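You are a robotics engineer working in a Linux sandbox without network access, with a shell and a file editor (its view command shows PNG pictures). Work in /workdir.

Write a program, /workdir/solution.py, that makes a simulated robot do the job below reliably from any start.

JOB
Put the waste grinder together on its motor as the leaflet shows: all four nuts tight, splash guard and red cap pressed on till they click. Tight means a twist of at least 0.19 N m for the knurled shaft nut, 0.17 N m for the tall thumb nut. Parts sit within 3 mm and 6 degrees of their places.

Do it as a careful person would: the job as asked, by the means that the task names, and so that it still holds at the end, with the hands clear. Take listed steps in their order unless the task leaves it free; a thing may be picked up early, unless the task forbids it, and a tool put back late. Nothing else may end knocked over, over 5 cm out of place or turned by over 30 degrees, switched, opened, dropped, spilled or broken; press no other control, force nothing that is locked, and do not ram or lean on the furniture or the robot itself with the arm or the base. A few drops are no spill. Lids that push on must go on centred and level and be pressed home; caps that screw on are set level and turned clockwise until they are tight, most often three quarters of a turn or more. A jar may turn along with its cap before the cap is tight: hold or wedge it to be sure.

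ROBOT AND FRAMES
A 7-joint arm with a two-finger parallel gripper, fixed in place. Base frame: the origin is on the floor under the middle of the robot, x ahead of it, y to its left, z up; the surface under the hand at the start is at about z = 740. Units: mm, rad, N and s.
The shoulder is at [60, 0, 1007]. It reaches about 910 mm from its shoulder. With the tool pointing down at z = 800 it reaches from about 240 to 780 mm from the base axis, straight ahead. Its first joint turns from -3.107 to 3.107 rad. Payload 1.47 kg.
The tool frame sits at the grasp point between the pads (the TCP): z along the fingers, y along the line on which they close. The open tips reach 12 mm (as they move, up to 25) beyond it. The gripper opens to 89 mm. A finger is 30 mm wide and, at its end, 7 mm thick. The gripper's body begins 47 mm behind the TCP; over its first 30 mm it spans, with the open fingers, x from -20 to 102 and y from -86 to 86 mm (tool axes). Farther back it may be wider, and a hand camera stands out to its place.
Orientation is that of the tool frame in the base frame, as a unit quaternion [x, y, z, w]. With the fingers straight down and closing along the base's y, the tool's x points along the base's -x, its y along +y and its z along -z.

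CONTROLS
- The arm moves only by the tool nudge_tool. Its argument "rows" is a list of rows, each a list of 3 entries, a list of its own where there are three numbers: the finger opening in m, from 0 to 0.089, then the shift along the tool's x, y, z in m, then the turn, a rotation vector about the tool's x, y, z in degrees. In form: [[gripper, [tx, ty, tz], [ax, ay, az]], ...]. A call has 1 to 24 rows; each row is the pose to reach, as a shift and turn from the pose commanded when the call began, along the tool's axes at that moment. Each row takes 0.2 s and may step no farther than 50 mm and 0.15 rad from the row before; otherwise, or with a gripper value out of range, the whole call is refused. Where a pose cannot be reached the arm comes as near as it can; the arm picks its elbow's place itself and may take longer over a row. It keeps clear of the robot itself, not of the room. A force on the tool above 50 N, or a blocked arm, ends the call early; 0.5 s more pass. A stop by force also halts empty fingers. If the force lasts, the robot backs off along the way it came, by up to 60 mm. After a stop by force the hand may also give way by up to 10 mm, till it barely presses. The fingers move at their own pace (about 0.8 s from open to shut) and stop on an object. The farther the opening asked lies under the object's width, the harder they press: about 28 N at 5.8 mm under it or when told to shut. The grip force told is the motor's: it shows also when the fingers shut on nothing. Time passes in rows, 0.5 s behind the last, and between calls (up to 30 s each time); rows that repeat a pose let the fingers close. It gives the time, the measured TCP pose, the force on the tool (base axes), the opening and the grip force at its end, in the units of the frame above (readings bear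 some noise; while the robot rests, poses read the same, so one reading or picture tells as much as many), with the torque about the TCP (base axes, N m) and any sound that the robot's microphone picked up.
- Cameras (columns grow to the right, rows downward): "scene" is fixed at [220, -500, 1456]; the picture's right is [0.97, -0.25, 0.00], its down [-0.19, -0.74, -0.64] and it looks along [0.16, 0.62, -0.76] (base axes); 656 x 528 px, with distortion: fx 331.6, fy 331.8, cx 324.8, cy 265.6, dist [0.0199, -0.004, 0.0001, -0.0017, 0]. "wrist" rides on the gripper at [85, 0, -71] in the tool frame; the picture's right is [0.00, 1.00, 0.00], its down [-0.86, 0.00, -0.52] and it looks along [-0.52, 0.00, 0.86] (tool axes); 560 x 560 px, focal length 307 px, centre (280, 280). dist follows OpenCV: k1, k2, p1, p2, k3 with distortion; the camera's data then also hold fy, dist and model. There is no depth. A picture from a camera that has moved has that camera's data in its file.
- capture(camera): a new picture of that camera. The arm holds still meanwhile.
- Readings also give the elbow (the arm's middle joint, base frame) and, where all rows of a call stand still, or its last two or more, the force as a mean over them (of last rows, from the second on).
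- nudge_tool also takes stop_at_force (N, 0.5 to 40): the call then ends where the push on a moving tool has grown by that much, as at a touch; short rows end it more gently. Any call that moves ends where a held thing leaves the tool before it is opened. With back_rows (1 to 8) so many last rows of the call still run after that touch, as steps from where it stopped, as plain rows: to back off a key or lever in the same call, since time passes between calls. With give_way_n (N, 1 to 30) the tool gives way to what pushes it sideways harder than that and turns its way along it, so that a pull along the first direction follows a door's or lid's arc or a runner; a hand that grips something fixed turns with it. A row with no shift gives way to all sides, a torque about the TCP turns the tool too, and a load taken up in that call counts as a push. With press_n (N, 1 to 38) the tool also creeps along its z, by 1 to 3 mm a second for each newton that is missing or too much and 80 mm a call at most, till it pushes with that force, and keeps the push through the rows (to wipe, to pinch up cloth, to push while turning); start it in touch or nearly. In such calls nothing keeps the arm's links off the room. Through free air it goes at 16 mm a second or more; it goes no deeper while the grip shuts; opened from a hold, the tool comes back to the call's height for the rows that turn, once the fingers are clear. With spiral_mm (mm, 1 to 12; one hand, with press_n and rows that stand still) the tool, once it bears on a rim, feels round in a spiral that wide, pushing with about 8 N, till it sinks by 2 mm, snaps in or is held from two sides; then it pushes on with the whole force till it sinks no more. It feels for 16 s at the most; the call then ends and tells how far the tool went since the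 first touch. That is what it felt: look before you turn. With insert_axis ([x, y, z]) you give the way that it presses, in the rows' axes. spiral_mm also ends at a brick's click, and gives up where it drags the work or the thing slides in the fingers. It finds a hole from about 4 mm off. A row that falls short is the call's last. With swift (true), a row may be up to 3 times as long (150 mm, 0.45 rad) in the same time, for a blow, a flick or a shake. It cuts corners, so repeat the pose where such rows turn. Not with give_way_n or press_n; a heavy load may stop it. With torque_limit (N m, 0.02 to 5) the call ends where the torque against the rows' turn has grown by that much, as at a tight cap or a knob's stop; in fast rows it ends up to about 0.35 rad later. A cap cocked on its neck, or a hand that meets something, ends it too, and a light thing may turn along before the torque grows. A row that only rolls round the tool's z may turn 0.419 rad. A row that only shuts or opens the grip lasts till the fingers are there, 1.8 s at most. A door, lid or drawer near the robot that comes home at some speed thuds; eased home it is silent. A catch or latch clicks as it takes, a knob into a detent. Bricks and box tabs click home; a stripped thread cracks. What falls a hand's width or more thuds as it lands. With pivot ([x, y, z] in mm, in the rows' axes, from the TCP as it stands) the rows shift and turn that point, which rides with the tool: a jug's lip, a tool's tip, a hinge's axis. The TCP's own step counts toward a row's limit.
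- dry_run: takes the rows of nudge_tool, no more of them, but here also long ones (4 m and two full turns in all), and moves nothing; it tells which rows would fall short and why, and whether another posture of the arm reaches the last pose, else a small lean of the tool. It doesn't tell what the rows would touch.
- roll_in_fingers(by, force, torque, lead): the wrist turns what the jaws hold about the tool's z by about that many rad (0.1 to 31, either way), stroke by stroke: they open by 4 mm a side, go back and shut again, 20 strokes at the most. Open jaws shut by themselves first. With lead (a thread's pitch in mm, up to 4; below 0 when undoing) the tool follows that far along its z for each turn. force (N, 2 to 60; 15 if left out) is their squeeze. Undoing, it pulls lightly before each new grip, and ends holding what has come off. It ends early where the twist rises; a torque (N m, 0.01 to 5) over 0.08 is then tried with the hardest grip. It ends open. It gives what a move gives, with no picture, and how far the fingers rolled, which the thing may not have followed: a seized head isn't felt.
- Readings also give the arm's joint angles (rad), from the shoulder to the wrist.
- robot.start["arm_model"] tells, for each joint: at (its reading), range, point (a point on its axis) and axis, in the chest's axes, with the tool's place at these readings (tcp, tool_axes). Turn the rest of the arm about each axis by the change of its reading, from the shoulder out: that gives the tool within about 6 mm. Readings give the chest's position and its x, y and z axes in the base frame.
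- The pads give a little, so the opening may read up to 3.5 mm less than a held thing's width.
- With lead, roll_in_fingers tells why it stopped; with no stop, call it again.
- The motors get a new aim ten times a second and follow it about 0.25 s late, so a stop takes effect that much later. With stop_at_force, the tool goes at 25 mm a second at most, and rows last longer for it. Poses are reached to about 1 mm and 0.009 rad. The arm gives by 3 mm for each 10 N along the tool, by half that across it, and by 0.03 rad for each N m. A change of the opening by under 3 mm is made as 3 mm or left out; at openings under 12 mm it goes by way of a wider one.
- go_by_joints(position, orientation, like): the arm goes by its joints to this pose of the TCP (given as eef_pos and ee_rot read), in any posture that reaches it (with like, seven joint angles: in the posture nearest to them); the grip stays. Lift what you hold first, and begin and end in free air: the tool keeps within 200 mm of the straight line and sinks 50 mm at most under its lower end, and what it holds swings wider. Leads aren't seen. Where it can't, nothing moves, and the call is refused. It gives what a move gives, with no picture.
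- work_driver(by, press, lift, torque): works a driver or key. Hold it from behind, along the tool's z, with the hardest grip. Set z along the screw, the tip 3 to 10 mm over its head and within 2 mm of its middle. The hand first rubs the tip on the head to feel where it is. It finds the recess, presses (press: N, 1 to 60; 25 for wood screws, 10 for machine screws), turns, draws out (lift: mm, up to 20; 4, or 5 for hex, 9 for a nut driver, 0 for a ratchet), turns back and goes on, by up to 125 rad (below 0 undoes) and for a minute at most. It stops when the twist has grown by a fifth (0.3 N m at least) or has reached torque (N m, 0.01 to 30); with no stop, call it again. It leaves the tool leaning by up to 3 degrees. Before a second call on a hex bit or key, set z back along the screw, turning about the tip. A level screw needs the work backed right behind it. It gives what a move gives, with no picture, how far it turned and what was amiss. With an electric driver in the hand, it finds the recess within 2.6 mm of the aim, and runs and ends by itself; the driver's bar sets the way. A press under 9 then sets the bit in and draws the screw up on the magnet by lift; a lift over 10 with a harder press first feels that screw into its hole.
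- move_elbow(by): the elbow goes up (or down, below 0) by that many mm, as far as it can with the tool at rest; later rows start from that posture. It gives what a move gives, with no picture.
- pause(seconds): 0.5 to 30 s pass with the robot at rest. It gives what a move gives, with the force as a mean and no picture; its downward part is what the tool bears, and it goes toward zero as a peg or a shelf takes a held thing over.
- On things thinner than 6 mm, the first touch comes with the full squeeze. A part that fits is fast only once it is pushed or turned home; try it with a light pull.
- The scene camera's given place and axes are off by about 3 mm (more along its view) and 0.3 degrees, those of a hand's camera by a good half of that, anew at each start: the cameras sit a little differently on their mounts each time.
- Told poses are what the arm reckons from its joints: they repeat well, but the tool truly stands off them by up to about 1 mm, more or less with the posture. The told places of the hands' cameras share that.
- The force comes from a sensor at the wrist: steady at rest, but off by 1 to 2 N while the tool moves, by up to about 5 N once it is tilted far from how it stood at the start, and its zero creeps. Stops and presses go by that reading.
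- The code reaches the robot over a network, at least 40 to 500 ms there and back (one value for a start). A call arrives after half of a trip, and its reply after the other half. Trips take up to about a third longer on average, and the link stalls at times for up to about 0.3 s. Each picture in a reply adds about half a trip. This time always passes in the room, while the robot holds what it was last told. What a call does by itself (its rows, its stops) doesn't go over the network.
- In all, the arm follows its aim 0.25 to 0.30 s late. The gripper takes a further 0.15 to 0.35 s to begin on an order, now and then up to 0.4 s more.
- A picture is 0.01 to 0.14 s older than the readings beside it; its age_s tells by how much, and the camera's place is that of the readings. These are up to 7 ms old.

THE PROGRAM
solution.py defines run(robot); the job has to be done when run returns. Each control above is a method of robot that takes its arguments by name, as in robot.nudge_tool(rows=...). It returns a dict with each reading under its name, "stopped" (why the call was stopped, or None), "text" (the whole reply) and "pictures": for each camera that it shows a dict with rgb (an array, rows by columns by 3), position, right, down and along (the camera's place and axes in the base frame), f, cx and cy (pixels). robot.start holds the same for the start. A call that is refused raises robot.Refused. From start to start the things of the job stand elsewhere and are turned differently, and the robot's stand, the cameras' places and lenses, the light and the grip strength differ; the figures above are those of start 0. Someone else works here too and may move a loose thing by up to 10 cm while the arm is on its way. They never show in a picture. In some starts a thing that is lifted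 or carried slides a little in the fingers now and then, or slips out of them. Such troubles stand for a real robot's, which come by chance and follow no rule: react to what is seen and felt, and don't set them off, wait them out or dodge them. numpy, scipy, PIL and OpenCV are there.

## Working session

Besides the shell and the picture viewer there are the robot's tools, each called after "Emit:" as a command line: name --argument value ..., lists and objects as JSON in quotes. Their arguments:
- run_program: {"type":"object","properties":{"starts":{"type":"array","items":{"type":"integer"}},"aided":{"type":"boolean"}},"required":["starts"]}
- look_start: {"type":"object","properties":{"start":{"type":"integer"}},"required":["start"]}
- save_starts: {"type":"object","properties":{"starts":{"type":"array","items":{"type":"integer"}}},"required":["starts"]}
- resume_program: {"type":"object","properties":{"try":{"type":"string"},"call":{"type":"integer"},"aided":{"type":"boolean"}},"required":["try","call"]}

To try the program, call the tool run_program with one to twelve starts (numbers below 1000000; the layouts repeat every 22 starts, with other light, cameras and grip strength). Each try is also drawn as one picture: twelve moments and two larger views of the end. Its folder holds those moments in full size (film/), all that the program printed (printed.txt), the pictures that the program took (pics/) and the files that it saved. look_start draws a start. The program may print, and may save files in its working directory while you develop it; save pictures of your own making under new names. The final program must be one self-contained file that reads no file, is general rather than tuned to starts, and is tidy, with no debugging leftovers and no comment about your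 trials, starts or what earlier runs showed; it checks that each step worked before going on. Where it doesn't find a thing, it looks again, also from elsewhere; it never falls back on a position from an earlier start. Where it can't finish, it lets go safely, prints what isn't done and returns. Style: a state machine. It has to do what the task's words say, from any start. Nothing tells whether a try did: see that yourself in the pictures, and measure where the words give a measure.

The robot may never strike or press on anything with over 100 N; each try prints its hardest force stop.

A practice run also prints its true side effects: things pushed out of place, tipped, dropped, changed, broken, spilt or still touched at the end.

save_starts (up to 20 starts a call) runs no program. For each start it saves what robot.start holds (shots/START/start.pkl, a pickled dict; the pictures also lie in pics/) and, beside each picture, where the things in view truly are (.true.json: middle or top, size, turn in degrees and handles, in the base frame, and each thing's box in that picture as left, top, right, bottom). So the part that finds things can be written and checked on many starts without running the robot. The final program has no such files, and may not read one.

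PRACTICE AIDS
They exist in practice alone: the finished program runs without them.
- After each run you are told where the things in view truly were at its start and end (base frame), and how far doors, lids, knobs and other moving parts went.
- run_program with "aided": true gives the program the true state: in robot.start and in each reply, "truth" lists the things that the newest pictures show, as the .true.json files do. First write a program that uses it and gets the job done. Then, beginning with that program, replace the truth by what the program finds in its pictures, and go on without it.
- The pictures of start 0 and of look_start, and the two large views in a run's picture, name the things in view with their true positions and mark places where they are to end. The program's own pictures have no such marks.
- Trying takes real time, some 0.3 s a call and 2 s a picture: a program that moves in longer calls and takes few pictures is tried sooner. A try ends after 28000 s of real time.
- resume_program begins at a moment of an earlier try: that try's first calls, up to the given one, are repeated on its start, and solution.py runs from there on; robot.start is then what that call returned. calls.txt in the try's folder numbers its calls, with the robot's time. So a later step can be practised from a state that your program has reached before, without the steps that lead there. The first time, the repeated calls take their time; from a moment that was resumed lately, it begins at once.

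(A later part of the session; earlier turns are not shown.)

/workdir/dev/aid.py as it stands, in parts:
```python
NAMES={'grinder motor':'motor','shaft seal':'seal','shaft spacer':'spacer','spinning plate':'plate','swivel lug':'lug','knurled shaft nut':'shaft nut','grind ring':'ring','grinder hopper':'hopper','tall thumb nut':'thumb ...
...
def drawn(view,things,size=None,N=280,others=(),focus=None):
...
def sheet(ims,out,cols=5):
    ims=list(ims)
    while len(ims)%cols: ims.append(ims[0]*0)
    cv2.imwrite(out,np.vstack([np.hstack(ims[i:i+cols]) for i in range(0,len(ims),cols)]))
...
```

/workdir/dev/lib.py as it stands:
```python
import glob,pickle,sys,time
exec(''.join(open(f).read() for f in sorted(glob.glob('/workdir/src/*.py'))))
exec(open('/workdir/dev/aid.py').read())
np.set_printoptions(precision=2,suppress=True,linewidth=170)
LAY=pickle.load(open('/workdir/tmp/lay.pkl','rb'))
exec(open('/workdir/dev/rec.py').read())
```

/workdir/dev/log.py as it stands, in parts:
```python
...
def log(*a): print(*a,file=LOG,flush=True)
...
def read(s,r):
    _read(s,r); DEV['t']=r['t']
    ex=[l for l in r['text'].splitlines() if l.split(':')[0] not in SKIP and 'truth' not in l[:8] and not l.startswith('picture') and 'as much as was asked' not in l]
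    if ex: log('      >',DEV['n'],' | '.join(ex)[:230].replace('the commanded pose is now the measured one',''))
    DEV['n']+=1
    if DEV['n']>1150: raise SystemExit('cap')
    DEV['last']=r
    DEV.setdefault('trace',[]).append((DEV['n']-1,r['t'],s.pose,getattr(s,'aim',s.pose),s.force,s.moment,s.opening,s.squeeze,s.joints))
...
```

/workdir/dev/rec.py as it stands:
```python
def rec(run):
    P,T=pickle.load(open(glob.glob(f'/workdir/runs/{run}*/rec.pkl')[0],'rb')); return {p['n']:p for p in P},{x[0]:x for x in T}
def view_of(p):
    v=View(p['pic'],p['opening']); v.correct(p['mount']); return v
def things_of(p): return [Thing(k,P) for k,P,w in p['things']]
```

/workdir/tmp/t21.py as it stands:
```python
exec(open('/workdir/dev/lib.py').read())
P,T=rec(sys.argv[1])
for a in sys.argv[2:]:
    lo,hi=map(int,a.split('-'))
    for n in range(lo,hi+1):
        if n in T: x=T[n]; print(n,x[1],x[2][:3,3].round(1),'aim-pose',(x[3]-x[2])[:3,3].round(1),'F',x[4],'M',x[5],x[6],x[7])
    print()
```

```bash
cd /workdir; cat > tmp/lg.sh <<'E'
#!/bin/sh
# lg.sh run from to
awk -v a=$2 -v b=$3 '{ if ($1+0>0) n=$1+0; if (n>=a && n<=b) print }' runs/$1*/log.txt | grep -v 'recover\|BEGIN\|END' | sed 's/stopped in row/row/;s/ top  *$//;s/Trouble//;s/the commanded pose is now the measured one//;s/  */ /g;s/\[ /[/g;s/-0\.\([] ]\)/0\1/g;s/\([ []\)0\.\([] ]\)/\10\2/g' | cut -c1-180
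E
chmod +x tmp/lg.sh; tmp/lg.sh 026_start44 322 800 | grep -v '^ *[0-9]* \(grip\|survey\)'; echo; tmp/lg.sh 026_start47 60 130;  echo; tmp/lg.sh 026_start48 14 70; tmp/lg.sh 026_start48 140 175
```

```text
 329 align hand 0.81 1.7 [1.4 0.3 -0.7 0.1 -0.1 0 ] ERR[0.5 0.6 0.0] tilt1 | base 0.47/219 [-0.7 -0.3 0.6] ERR[0.4 0.1 -0.0] yaw0.6 
 331 seat n1 over -0.1 dxy [0.2 -0.2] F [0.3 0.5 0.4] 
 334 check 0.53/78 [-2. 0 0] ERR[0.4 0.2 0.3] 
 335 plan == thumb nut -> hopper cost 2.3 lean 0 j7 -0.1 
 335 approach 0.49/63 off 0.5 ERR[1.0 0.1 0.3]
 348 align hand 0.71 0.6 [-0.2 -0.2 -0.5 0.3 0 0 ] ERR[0.5 1.0 -0.4] | base 0.57/270 [-1.6 -0.2 -0.1] ERR[-1.8 0.9 -1.3] yaw0.3 
 350 seat n1 over 0.4 dxy [-1.8 -0.4] F [3.7 1.1 -2.2] 
 > 408 row 6: the torque grew by the amount asked; 
 tighten 0.29 turns 6.10 range -1.4 1.4 Mz [0.03 0.03 0.19 0.22 0.22 0.24 0.25 0.27 0.32] F [-2. 0.9 -0.2] maxF 6
 421 check 0.50/62 [-0.9 0.1 0 ] ERR[-1.2 0.2 -1.7] 
 422 plan == thumb nut -> holder cost 7.7 lean 23 j7 -2.1 
 422 approach 0.70/200 off 9.5 ERR[0.5 0.7 -0.4] tilt82
 435 align hand 0.72 1.8 [1. -0.3 -1.1 0.1 -0.4 -0.1] ERR[-0.4 0.2 0.4] tilt1 | base 0.41/219 [0.2 0.1 0 ] ERR[0.3 0.3 -0.0] yaw0.6 
 437 seat n1 over 0.2 dxy [-0.3 -0.6] F [0.5 0.3 0.6] 
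 440 check 0.52/78 [-2.2 -0.8 0 ] ERR[-0.7 0.4 0.3] 
 441 plan == thumb nut -> hopper cost 3.1 lean 0 j7 -0.1 
 441 approach 0.48/63 off 1.2 ERR[0.5 0.7 0.3]
 454 align hand 0.76 0.7 [0 0.6 -0.3 -0.4 0.3 0 ] ERR[-0.4 0.7 0.4] | base 0.64/284 [2.2 -1.1 -0.1] ERR[0.4 -0.1 -1.2] yaw0.2 
 > 458 the tool went since the first touch: [-1.4, 2.6, -10.5] | row 2: it sank and bears again, or is held from two sides; 
 456 seat n5 over -0.0 dxy [-3.1 -0.5] F [0.2 -0.2 -1.1] 
 > 518 row 6: the torque grew by the amount asked; 
 tighten 0.30 turns 6.11 range -1.4 1.4 Mz [0.03 0.02 0.21 0.27 0.28 0.29 0.25 0.23 0.15 0.23 0.29 0.33] F [0 -4. -0.4] maxF 4
 534 check 0.61/63 [-2.1 0.6 0 ] ERR[-0.4 -1.4 -1.7] 
 535 plan == thumb nut -> holder cost 7.8 lean 22 j7 -2.7 
 535 approach 0.71/200 off 8.1 ERR[-0.4 0.8 -0.9] tilt82 top REPLAN 
 541 plan == thumb nut -> table cost -6.5 lean 4 j7 -2.4 
 541 approach 0.65/223 off 0.5 ERR[0.0 0.5 0.6] tilt82 top REPLAN 
 547 plan == thumb nut -> holder cost 7.8 lean 23 j7 -2.7 
 547 approach 0.72/200 off 7.7 ERR[-0.7 0.7 -0.6] tilt82
 560 align hand 0.77 2.0 [1.1 -0.1 -0.5 -0.4 -0.8 0.2] ERR[0.8 0.9 -0.0] | base 0.46/218 [0.8 0 -0.2] ERR[0.3 0.0 -0.1] yaw0.4 
 562 seat n1 over -0.1 dxy [-0.5 -0.3] F [0.3 0 0. ] 
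 565 check 0.60/78 [-1.7 0.1 0 ] ERR[0.3 1.1 0.2] 
 566 plan == thumb nut -> hopper cost 3.0 lean 0 j7 -0.1 
 566 approach 0.47/63 off 0.9 ERR[1.0 0.5 0.2]
 579 align hand 0.78 0.7 [-0.4 0.1 0.4 -0.2 0.1 0 ] ERR[-0.7 1.0 0.3] | base 0.64/531 [-0.9 1.5 -0.4] ERR[0.5 0.3 -1.3] yaw-0.2 
 > 583 the tool went since the first touch: [-1.3, 0.8, -9.1] | row 2: it sank and bears again, or is held from two sides; 
 581 seat n5 over 0.5 dxy [-1. -1.4] F [-0.4 -0.1 -1.2] 
 > 643 row 6: the torque grew by the amount asked; 
 tighten 0.30 turns 6.07 range -1.4 1.4 Mz [0.04 0.03 0.17 0.22 0.27 0.25 0.34] F [0.2 -0.2 -0.8] maxF 5
 654 check 0.40/63 [-0.9 -1. 0 ] ERR[0.7 0.2 -1.8] 
 655 plan == guard -> hopper cost 3.2 lean 0 j7 0.1 
 655 approach 0.47/262 off 1.0 ERR[0.5 0.3 -0.7]
 668 align hand 0.71 0.5 [-0.1 -0.3 0 0.2 -0.3 0 ] ERR[0.0 0.2 -0.1] | base 0.79/279 [0 -0.2 0.3] ERR[0.5 0.1 -1.3] yaw0.1 
 670 seat n1 over -0.3 dxy [-0.1 -0.1] F [-0.1 -0.1 -0.1] 
 > 687 heard: snap
 > 688 row 1: the held thing left the tool; 
 press True Fz [3. 5. 6. 9. 11. 13. 16. 18. 20. 23. 24. 0] z [-0.2 -0.3 -0.6 -0.7 -0.9 -1.1 -1.1 -1.2 -1.4 -1.7 -2.6 -1.1]
 690 check 0.46/292 [0.6 -0.1 0 ] ERR[0.3 -0.1 -0.1] 
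 691 plan == cap -> hopper cost 3.2 lean 0 j7 1.1 
 691 approach 0.66/48 off 1.5 ERR[0.7 -0.6 0.3]
 703 align hand 0.93 1.3 [0.6 0.2 -1.1 0.3 0.1 0 ] ERR[1.5 0.9 -0.9] | base 0.31/135 [-0.2 -0.2 -0.3] ERR[0.3 -0.1 -1.3] yaw-0.3 
 705 seat n1 over -0.9 dxy [0.1 -1.2] F [0.9 -0.2 0.1] 
 > 709 heard: snap
 press True Fz [0 4. 6. 7. -2.] z [0 -0.2 -0.2 -1.3 -1.3]
 713 check 0.64/35 [0.1 -1.9 0 ] ERR[-0.1 0.2 -0.0] 
 714 finish 

 65 align hand 0.79 0.8 [0.2 -0.3 0.6 0.2 0.2 0 ] ERR[1.9 0.0 0.2] | base 0.65/553 [0.1 0.2 0.1] ERR[1.6 0.2 0.5] yaw0.1 
 67 seat n1 over 1.0 dxy [-0.1 0.3] F [-0.7 -0.2 0.8] 
 70 check 0.74/53 [-0.2 -0.3 0 ] ERR[1.9 0.2 -1.0] 
 71 plan == plate -> motor cost 4.8 lean 0 j7 -0.1 
 71 approach 0.54/218 off 2.8 ERR[1.1 0.1 0.2] yaw1.5
 77 grip TROUBLE ('the fingers met something by the plate') open 37.7 sq 0.0 F [-0.6 -0.8 5.1]
 80 survey hop71 pla73 rin62 gua69 hol78 thu70 thu65 thu64 cap83 sha77 lug74 lug72 lack [] 
 99 plan == plate -> motor cost 4.8 lean 0 j7 -0.2 
 99 approach 0.55/217 off 5.2 ERR[1.1 -0.3 0.2] yaw2.1 top REPLAN 
 104 plan == plate -> motor cost 4.8 lean 0 j7 -0.2 
 104 approach 0.55/216 off 0.7 ERR[1.4 -0.1 0.1] yaw1.7
 110 grip TROUBLE ('the fingers met something by the plate') open 37.7 sq 0.0 F [-0.3 0.1 0.3]
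 113 survey hop71 pla73 rin62 gua69 hol78 thu70 thu65 thu64 cap83 sha77 lug74 lug72 lack [] 

 15 survey hop73 pla72 rin63 gua67 hol78 thu68 thu65L thu65 sea80 cap71 sha82 spa83 lug75 lug56 lack [] (35s)
 33 plan == thumb nut -> table cost -2.2 lean 18 j7 2.9 (5s)
 33 approach 0.63/223 off 5.5 ERR[0.8 1.4 -4.4] tilt109
 38 grip open 25.0 sq 27.9 60 ERR[0.6 1.4 -4.5] tilt110 
 45 align hand 0.82 1.1 [-0.1 -0.1 1.1 0 -0.2 -0.1] ERR[-2.0 -1.0 -3.0] tilt83 
 47 seat n1 over -3.8 dxy [3.8 0.2] F [0.5 -0.3 0.6] 
 50 check 0.37/104 [0 -2.1 0.2] ERR[-1.3 -3.7 0.6] tilt82 
 51 plan == seal -> motor cost 5.3 lean 0 j7 0.0 
 51 approach 0.68/90 off 1.9 ERR[1.4 1.8 0.5] top thu31 
 58 grip open 28.1 sq 9.1 57 ERR[1.0 1.1 -0.5] 
 65 align hand 0.68 1.9 [-1.3 -0.3 1.2 -0.2 -0.6 0 ] ERR[1.4 0.3 -0.5] tilt1 | base 0.63/433 [0.1 -0.2 0 ] ERR[1.1 0.4 0.5] yaw0.2 
 67 seat n2 over 0.6 dxy [0.4 0.2] F [0.1 -0.1 0.8] 
 152 plan == lug -> plate cost 8.9 lean 0 j7 -1.1 
 152 approach TROUBLE ('something is in the way over the lug') open 30.0 sq 0.0 F [-1.3 -0.5 1.3]
 157 survey hop73 rin63 gua67 hol78 thu68 thu65 cap71 sha82 thu100 lug77 lack [] 
```

```bash
cd /workdir; python3 tmp/t21.py 026_start47 76-79 110-112; python3 tmp/t21.py 026_start48 153-156; python3 tmp/t21.py 026_start44 224-228 255-258 286-289; cat > tmp/t22.py <<'E'
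exec(open('/workdir/dev/lib.py').read())
from collections import defaultdict
Z=defaultdict(set)
for r in('025','026_start44','026_start46'):
    P,T=rec(r)
    for p in P.values():
        if p['state']=='check':
            for t in p['truth']:
                if t['name'] in NAMES and t['foot_top_z'][0]>745: Z[NAMES[t['name']]].add(tuple(np.array(t['foot_top_z'])-740)+(t['centre'][2]-740,))
for k in Z: print(k,[tuple(map(int,z)) for z in sorted(Z[k])])
ims=[]
P,T=rec('026_start44')
for n in(348,454,579,703):
    p=P[n]; v=view_of(p); W=things_of(p); h=[t for t in W if t.kind=='hopper'][0]; h.pose=P[315]['target'][2]; ims.append(drawn(v,[h],N=400,others=W))
P,T=rec('026_start47'); p=P[76]; v=view_of(p); W=things_of(p); ims.append(drawn(v,[t for t in W if t.kind=='plate'],N=400,others=W))
P,T=rec('026_start48'); n=[k for k in P if 152<k<157][0]; p=P[n]; v=view_of(p); W=things_of(p); ims.append(drawn(v,[t for t in W if t.kind in('lug','thumb nut')],N=400,others=W,size='all'))
P,T=rec('026_start44')
for n in(226,257): p=P[n]; ims.append(drawn(view_of(p),[],N=400))
sheet(ims,'tmp/a.png',4)
E
python3 tmp/t22.py
```

```text
77 143.5 [445.1 -56.5 786.1] aim-pose [-0.5  0.9 20.6] F [ 0.2 -0.1  0. ] M [0.01 0.04 0.01] 37.7 0.0
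78 144.8 [445.8 -56.9 773.7] aim-pose [-0.7 -0.2 12.9] F [-0.6 -0.8  5.1] M [0.09 0.03 0.03] 37.7 0.0
79 146.4 [445.5 -56.8 773.2] aim-pose [-0.4 -0.3 -1.6] F [-0.2 -0.1 -0.6] M [0.01 0.04 0.01] 46.8 0.0

110 190.6 [446.  -52.2 787. ] aim-pose [-0.9 -0.3 19.6] F [-0.1  0.   0.3] M [-0.03  0.    0.01] 37.7 0.0
111 192.2 [446.  -52.5 773.7] aim-pose [-0.6  0.2 12.9] F [-0.3  0.1  0.3] M [-0.04 -0.04  0.  ] 37.7 0.0
112 193.5 [445.8 -52.4 773.3] aim-pose [ 0.2 -0.1  0.4] F [-0.3  0.  -0.8] M [-0.01  0.01  0.  ] 47.3 0.0

153 297.3 [371.  216.6 943.7] aim-pose [ 64.5 225.8  82.3] F [-0.1  0.   0.2] M [ 0.01 -0.01  0.02] 30.0 0.0
155 304.6 [370.9 216.4 810.4] aim-pose [ -0.2  -0.5 133.7] F [-1.3 -0.5  1.3] M [ 0.03 -0.14 -0.01] 30.0 0.0
156 306.1 [367.3 215.3 808. ] aim-pose [3.6 1.1 2.4] F [-7.  -2.  -0.4] M [ 0.13 -0.31  0.02] 38.6 0.0

224 428.2 [ 687.  -197.8  790.5] aim-pose [-0.3  0.1 15.2] F [ 0.7  0.1 -0.4] M [-0.03  0.12  0.03] 22.2 0.1
225 429.7 [ 686.9 -197.6  790.6] aim-pose [-0.2 -0.1  0.1] F [-0.4  1.   1.5] M [ 0.    0.21 -0.02] 4.7 27.4
227 431.8 [ 686.5 -197.9  874.6] aim-pose [  0.2   0.2 -83.9] F [ 0.5  0.2 -1.2] M [-0.02  0.1   0.01] 0.0 20.5
228 433.3 [ 686.6 -197.9  874.5] aim-pose [-0.1  0.   0.1] F [ 0.4  0.1 -0.5] M [-0.03  0.08  0.01] 10.1 0.0

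255 476.5 [ 686.1 -199.2  790.8] aim-pose [-0.4  0.3 14.9] F [ 0.4  0.2 -0.3] M [-0.05  0.08  0.02] 21.8 0.0
256 478.3 [ 685.9 -199.1  790.8] aim-pose [-0.2  0.2 -0.1] F [ 0.1  0.4 -0.4] M [-0.06  0.07  0.03] 4.7 27.0
258 480.5 [ 685.3 -199.1  879.9] aim-pose [  0.4   0.2 -89.2] F [ 0.4  0.2 -0.8] M [-0.04  0.08  0.01] 0.0 23.1

286 524.5 [ 686.5 -201.3  791.4] aim-pose [-0.3 -0.  -0.7] F [ 0.3  0.2 -0.1] M [-0.05  0.08  0.04] 4.7 26.9
288 527.7 [ 686.1 -201.1  975.1] aim-pose [   0.1   -0.2 -184.4] F [ 0.3  0.5 -3. ] M [0.03 0.02 0.03] 4.7 26.8
289 530.2 [440.2  64.9 974.5] aim-pose [ 246.  -266.2    0.4] F [ 0.4  0.  -3.2] M [0.04 0.23 0.03] 4.7 26.7

seal [(103, 112, 107)]
spacer [(112, 122, 117)]
plate [(122, 139, 130)]
lug [(125, 136, 130)]
shaft nut [(138, 154, 146)]
ring [(103, 143, 123)]
hopper [(115, 197, 156)]
thumb nut [(8, 62, 35), (121, 175, 148)]
guard [(187, 202, 195)]
cap [(173, 192, 183)]
```

View /workdir/tmp/a.png

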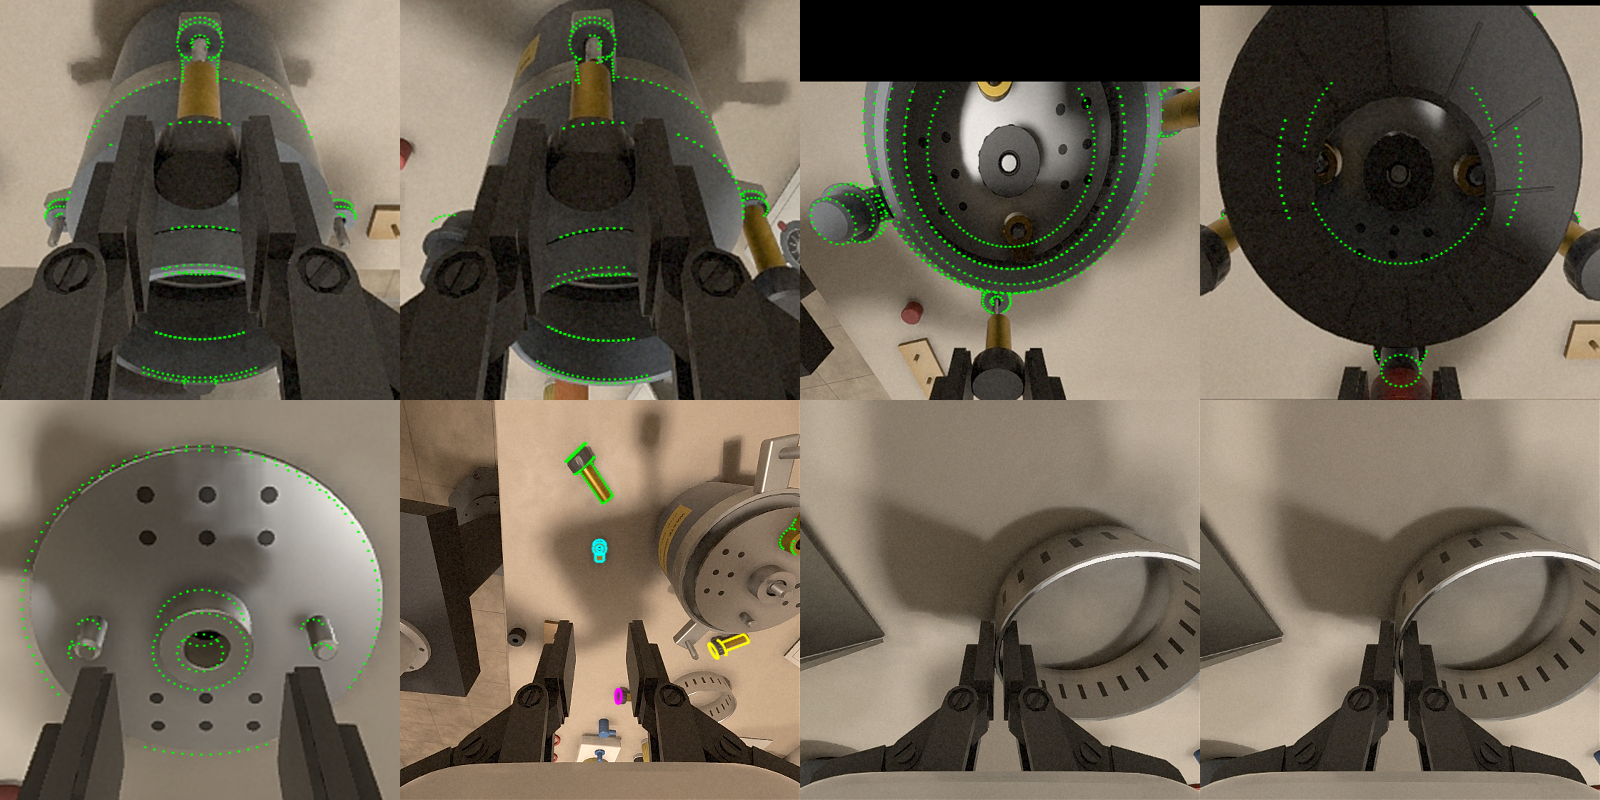

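```bash
cd /workdir; wc -l src/* dev/*; cat build.sh
```

```text
   179 src/10_geometry.py
    87 src/20_parts.py
   192 src/30_view.py
   176 src/35_find.py
   158 src/40_arm.py
   170 src/50_plan.py
    74 src/60_hand.py
   127 src/70_look.py
   367 src/80_job.py
    28 dev/aid.py
    78 dev/base.py
     8 dev/data.py
    23 dev/e1.py
    32 dev/e2.py
   111 dev/e3.py
     6 dev/lib.py
    83 dev/log.py
    46 dev/meas.py
     9 dev/r1.py
    10 dev/r2.py
    11 dev/r3.py
     5 dev/rec.py
    39 dev/survey.py
    90 dev/vis.py
  2109 total
#!/bin/sh
cd /workdir; cat src/*.py "$@" > solution.py
```

```bash
cd /workdir; cat src/10_geometry* src/20_parts*
```

```text
"""Puts the waste grinder together on its motor, in the order of its leaflet.

Lengths are in mm and angles in rad. A pose is a 4 x 4 matrix; most helpers take stacks of them.
The bench frame sits under the motor's axis, with x toward the rear stud and z up.
"""
import math
from dataclasses import dataclass, field, replace
from functools import cached_property
from itertools import islice

import cv2
import numpy as np
from scipy.spatial.transform import Rotation

TABLE = 740.0
TURN = 2 * math.pi


class Trouble(Exception):
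    """A step did not work; the state machine looks again and goes on from what it sees."""


# ---------------------------------------------------------------- poses

def unit(v):
    v = np.asarray(v, float)
    return v / np.maximum(np.linalg.norm(v, axis=-1, keepdims=True), 1e-9)


def wrap(angle):
    return (angle + math.pi) % TURN - math.pi


def shift(x=0.0, y=0.0, z=0.0):
    x, y, z = np.broadcast_arrays(x, y, z)
    pose = np.tile(np.eye(4), x.shape + (1, 1))
    pose[..., :3, 3] = np.stack([x, y, z], -1)
    return pose


def about(axis, angle):
    angle = np.asarray(angle, float)
    i, j = (axis + 1) % 3, (axis + 2) % 3
    pose = np.tile(np.eye(4), angle.shape + (1, 1))
    pose[..., i, i] = pose[..., j, j] = np.cos(angle)
    pose[..., j, i] = np.sin(angle)
    pose[..., i, j] = -np.sin(angle)
    return pose


def rx(angle):
    return about(0, angle)


def ry(angle):
    return about(1, angle)


def rz(angle):
    return about(2, angle)


def inv(pose):
    return np.linalg.inv(pose)


def twist(step):
    """The pose for three shifts and a rotation vector."""
    pose = shift(*step[:3])
    pose[:3, :3] = Rotation.from_rotvec(step[3:]).as_matrix()
    return pose


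def untwist(pose):
    return np.r_[pose[:3, 3], Rotation.from_matrix(pose[:3, :3]).as_rotvec()]


def apply(pose, points):
    """Points (n x 3) moved by a pose or by each of a stack of poses."""
    return points @ np.swapaxes(pose[..., :3, :3], -1, -2) + pose[..., None, :3, 3]


def heading_of(pose):
    return math.atan2(pose[1, 0], pose[0, 0])


def tilt_of(pose):
    return math.acos(np.clip(pose[2, 2], -1, 1))


def apart(a, b):
    """Level distance between two poses."""
    return float(np.linalg.norm(a[:2, 3] - b[:2, 3]))


def circle(count):
    return np.arange(count) * TURN / count


def facing(heading, lean=0.0):
    """The tool with its camera toward `heading`, and its fingers leaning that way from straight down."""
    return rz(heading) @ ry(-np.asarray(lean)) @ rx(math.pi)


# ---------------------------------------------------------------- solids

class Tube:
    """An upright cylinder or cone, with or without a bore."""

    def __init__(self, radius, low, high, bore=0.0, x=0.0, y=0.0, top=None):
        self.radius, self.low, self.high, self.bore = radius, low, high, bore
        self.top = radius if top is None else top
        self.foot = np.array([x, y, 0.0])
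        self.middle = np.array([x, y, (low + high) / 2])
        self.size = math.hypot(radius, (high - low) / 2)

    def radius_at(self, z):
        return self.radius + (self.top - self.radius) * (z - self.low) / (self.high - self.low)

    def distance(self, points):
        r = np.hypot(points[..., 0] - self.foot[0], points[..., 1] - self.foot[1])
        z = points[..., 2]
        slope = math.cos(math.atan2(self.top - self.radius, self.high - self.low))
        side = (r - self.radius_at(np.clip(z, self.low, self.high))) * slope
        if self.bore:
            side = np.maximum(side, self.bore - r)
        end = np.maximum(self.low - z, z - self.high)
        return np.hypot(np.maximum(side, 0), np.maximum(end, 0)) + np.minimum(np.maximum(side, end), 0)

    def edges(self, eye):
        """Points and tangents on the rims, and on the contour as seen from `eye`."""
        rims = [(self.radius, self.low), (self.top, self.high)]
        if self.bore:
            rims += [(self.bore, self.low), (self.bore, self.high)]
        points, tangents = [], []
        for radius, z in rims:
            a = circle(int(np.clip(radius * 3, 12, 100)))
            points.append(self.foot + np.stack([radius * np.cos(a), radius * np.sin(a), z + 0 * a], 1))
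            tangents.append(np.stack([-np.sin(a), np.cos(a), 0 * a], 1))
        ray = eye - self.foot
        graze = self.radius_at(ray[2]) / max(math.hypot(ray[0], ray[1]), 1e-6)
        count = int((self.high - self.low) / 2.5)
        if abs(graze) < 1 and count:
            along = (np.arange(count)[:, None] + 0.5) / count
            for side in (1, -1):
                a = math.atan2(ray[1], ray[0]) + side * math.acos(graze)
                out = np.array([math.cos(a), math.sin(a), 0])
                line = out * (self.top - self.radius) + [0, 0, self.high - self.low]
                points.append(self.foot + out * self.radius + [0, 0, self.low] + along * line)
                tangents.append(np.tile(unit(line), (count, 1)))
        return np.vstack(points), np.vstack(tangents)


class Bar:
    """A box between the given x, y and z limits of its own frame."""

    def __init__(self, xs, ys, zs, frame=np.eye(4)):
        self.low, self.high = np.array([xs, ys, zs], float).T
        self.frame, self.back = frame, inv(frame)
        self.middle = apply(frame, (self.low + self.high)[None] / 2)[0]
        self.size = np.linalg.norm(self.high - self.low) / 2

    def distance(self, points):
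        local = points @ self.back[:3, :3].T + self.back[:3, 3]
        out = np.maximum(self.low - local, local - self.high)
        return np.linalg.norm(np.maximum(out, 0), axis=-1) + np.minimum(out.max(-1), 0)

    def edges(self, eye):
        points, tangents = [], []
        span = self.high - self.low
        for axis in range(3):
            count = int(min(span[axis] / 2, 30))
            for corner in ((0, 0), (0, 1), (1, 0), (1, 1)):
                share = np.zeros((count, 3))
                share[:, axis] = (np.arange(count) + 1) / (count + 1)
                share[:, [(axis + 1) % 3, (axis + 2) % 3]] = corner
                points.append(self.low + share * span)
                tangents.append(np.tile(self.frame[:3, axis], (count, 1)))
        return apply(self.frame, np.vstack(points)), np.vstack(tangents)


# ---------------------------------------------------------------- the parts

EARS = (0.0, math.radians(110), -math.radians(110))
STUD_CIRCLE, PIN_CIRCLE, INLET_CIRCLE, PEG_PITCH = 82.0, 33.0, 66.0, 42.0
FLOOR, RIM, STUD_TOP, SHAFT_TOP = 102.0, 114.0, 135.0, 149.0
STUDS = [(STUD_CIRCLE * math.cos(a), STUD_CIRCLE * math.sin(a)) for a in EARS]

SOLIDS = {
    "motor": [Tube(62, 96, RIM, 59), Tube(59, 0, FLOOR), Tube(6, FLOOR, 135), Tube(3.6, 135, SHAFT_TOP)]
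    + [Bar((61, 91), (-8.7, 8.7), (106, RIM), rz(a)) for a in EARS]
    + [Tube(3, RIM, STUD_TOP, 0, x, y) for x, y in STUDS],
    "seal": [Tube(15, 0, 9, 6.3)],
    "spacer": [Tube(11, 0, 10, 6.3)],
    "plate": [Tube(52, 0, 4), Tube(13, 4, 16.5, 6.3)]
    + [Tube(3.2, 4, 16.5, 0, x) for x in (PIN_CIRCLE, -PIN_CIRCLE)],
    "lug": [Tube(8, 0, 11, 4), Bar((6, 16.6), (-5.3, 5.3), (0, 11))],
    "shaft nut": [Tube(12.8, 0, 16, 4.2)],
    "ring": [Tube(57, 0, 40, 54.2)],
    "hopper": [Tube(62, 0, 34), Tube(62, 34, 66, 36, top=39.5), Tube(39.5, 66, 81.5, 36),
               Tube(11, 50, 54.5, 0, -INLET_CIRCLE), Tube(7.6, 54.5, 70.3, 0, -INLET_CIRCLE)]
    + [Bar((61, 75), (-7.8, 7.8), (0, 5), rz(a)) for a in EARS]
    + [Tube(9.7, 0, 5, 3.8, x, y) for x, y in STUDS],
    "thumb nut": [Tube(7, 0, 40, 3.6), Tube(12.5, 40, 53.6)],
    "guard": [Tube(45, 0, 11.7, 40), Tube(45, 11.7, 14.7, 22)],
    "cap": [Tube(11, 0, 18.6)],
    "holder": [Bar((-62, 62), (-20, 20), (0, 8.5))]
    + [Tube(2.7, 8.5, 22, 0, x) for x in (-PEG_PITCH, 0, PEG_PITCH)],
    "leaflet": [Bar((0, 2), (-210, 210), (0, 310), ry(math.radians(31.5)))],
    "easel": [Bar((35, 195), (-210, 210), (0, 50)), Bar((90, 195), (-210, 210), (0, 140))],
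    # The wall and the next job's things, in the bench frame.
    "room": [Bar((-900, 900), (347, 700), (-700, 900)),
             Bar((0, 200), (-900, -428), (0, 310), shift(180) @ ry(math.radians(31.5))),
             Bar((57, 105), (-900, -392), (0, 112)), Bar((-244, -12), (-900, -395), (0, 34)),
             Bar((-244, 57), (-900, -460), (0, 45))],
}
STOCK = {"hopper": 1, "plate": 1, "ring": 1, "guard": 1, "holder": 1, "thumb nut": 3,
         "seal": 1, "cap": 1, "shaft nut": 1, "spacer": 1, "lug": 2}
ROUND = ("seal", "spacer", "shaft nut", "ring", "thumb nut", "guard", "cap")
PEGS = shift(np.array([-PEG_PITCH, 0, PEG_PITCH]), 0, 8.5)
LYING = shift(-27, 0, 6.9) @ ry(math.radians(82))


@dataclass(eq=False)
class Thing:
    """A part at a pose; `score` and `seen` tell how well and on how many edge points it matched a picture.

    With `marks`, edges that were traced in a picture stand for those of its solids.
    """
    kind: str
    pose: np.ndarray
    score: float = 1.0
    seen: int = 0
    marks: tuple = ()

    @property
    def solids(self):
        return SOLIDS[self.kind]

    @property
    def bounds(self):
        """The middle and the radius of a ball round it."""
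        middle = np.mean([solid.middle for solid in self.solids], 0)
        size = max(np.linalg.norm(solid.middle - middle) + solid.size for solid in self.solids)
        return apply(self.pose, middle[None])[0], size

    @property
    def skin(self):
        """Points on its rims and corners."""
        return apply(self.pose, np.vstack([solid.edges(solid.middle)[0][::4] for solid in self.solids]))

    @property
    def lying(self):
        return tilt_of(self.pose) > 0.8

    @property
    def leaning(self):
        return self.lying and abs(tilt_of(self.pose) - tilt_of(LYING)) > 0.1

    @property
    def heading(self):
        return math.atan2(self.pose[1, 2], self.pose[0, 2]) if self.lying else heading_of(self.pose)

    def distance(self, points):
        local = apply(inv(self.pose), points)
        return np.min([solid.distance(local) for solid in self.solids], 0)
```

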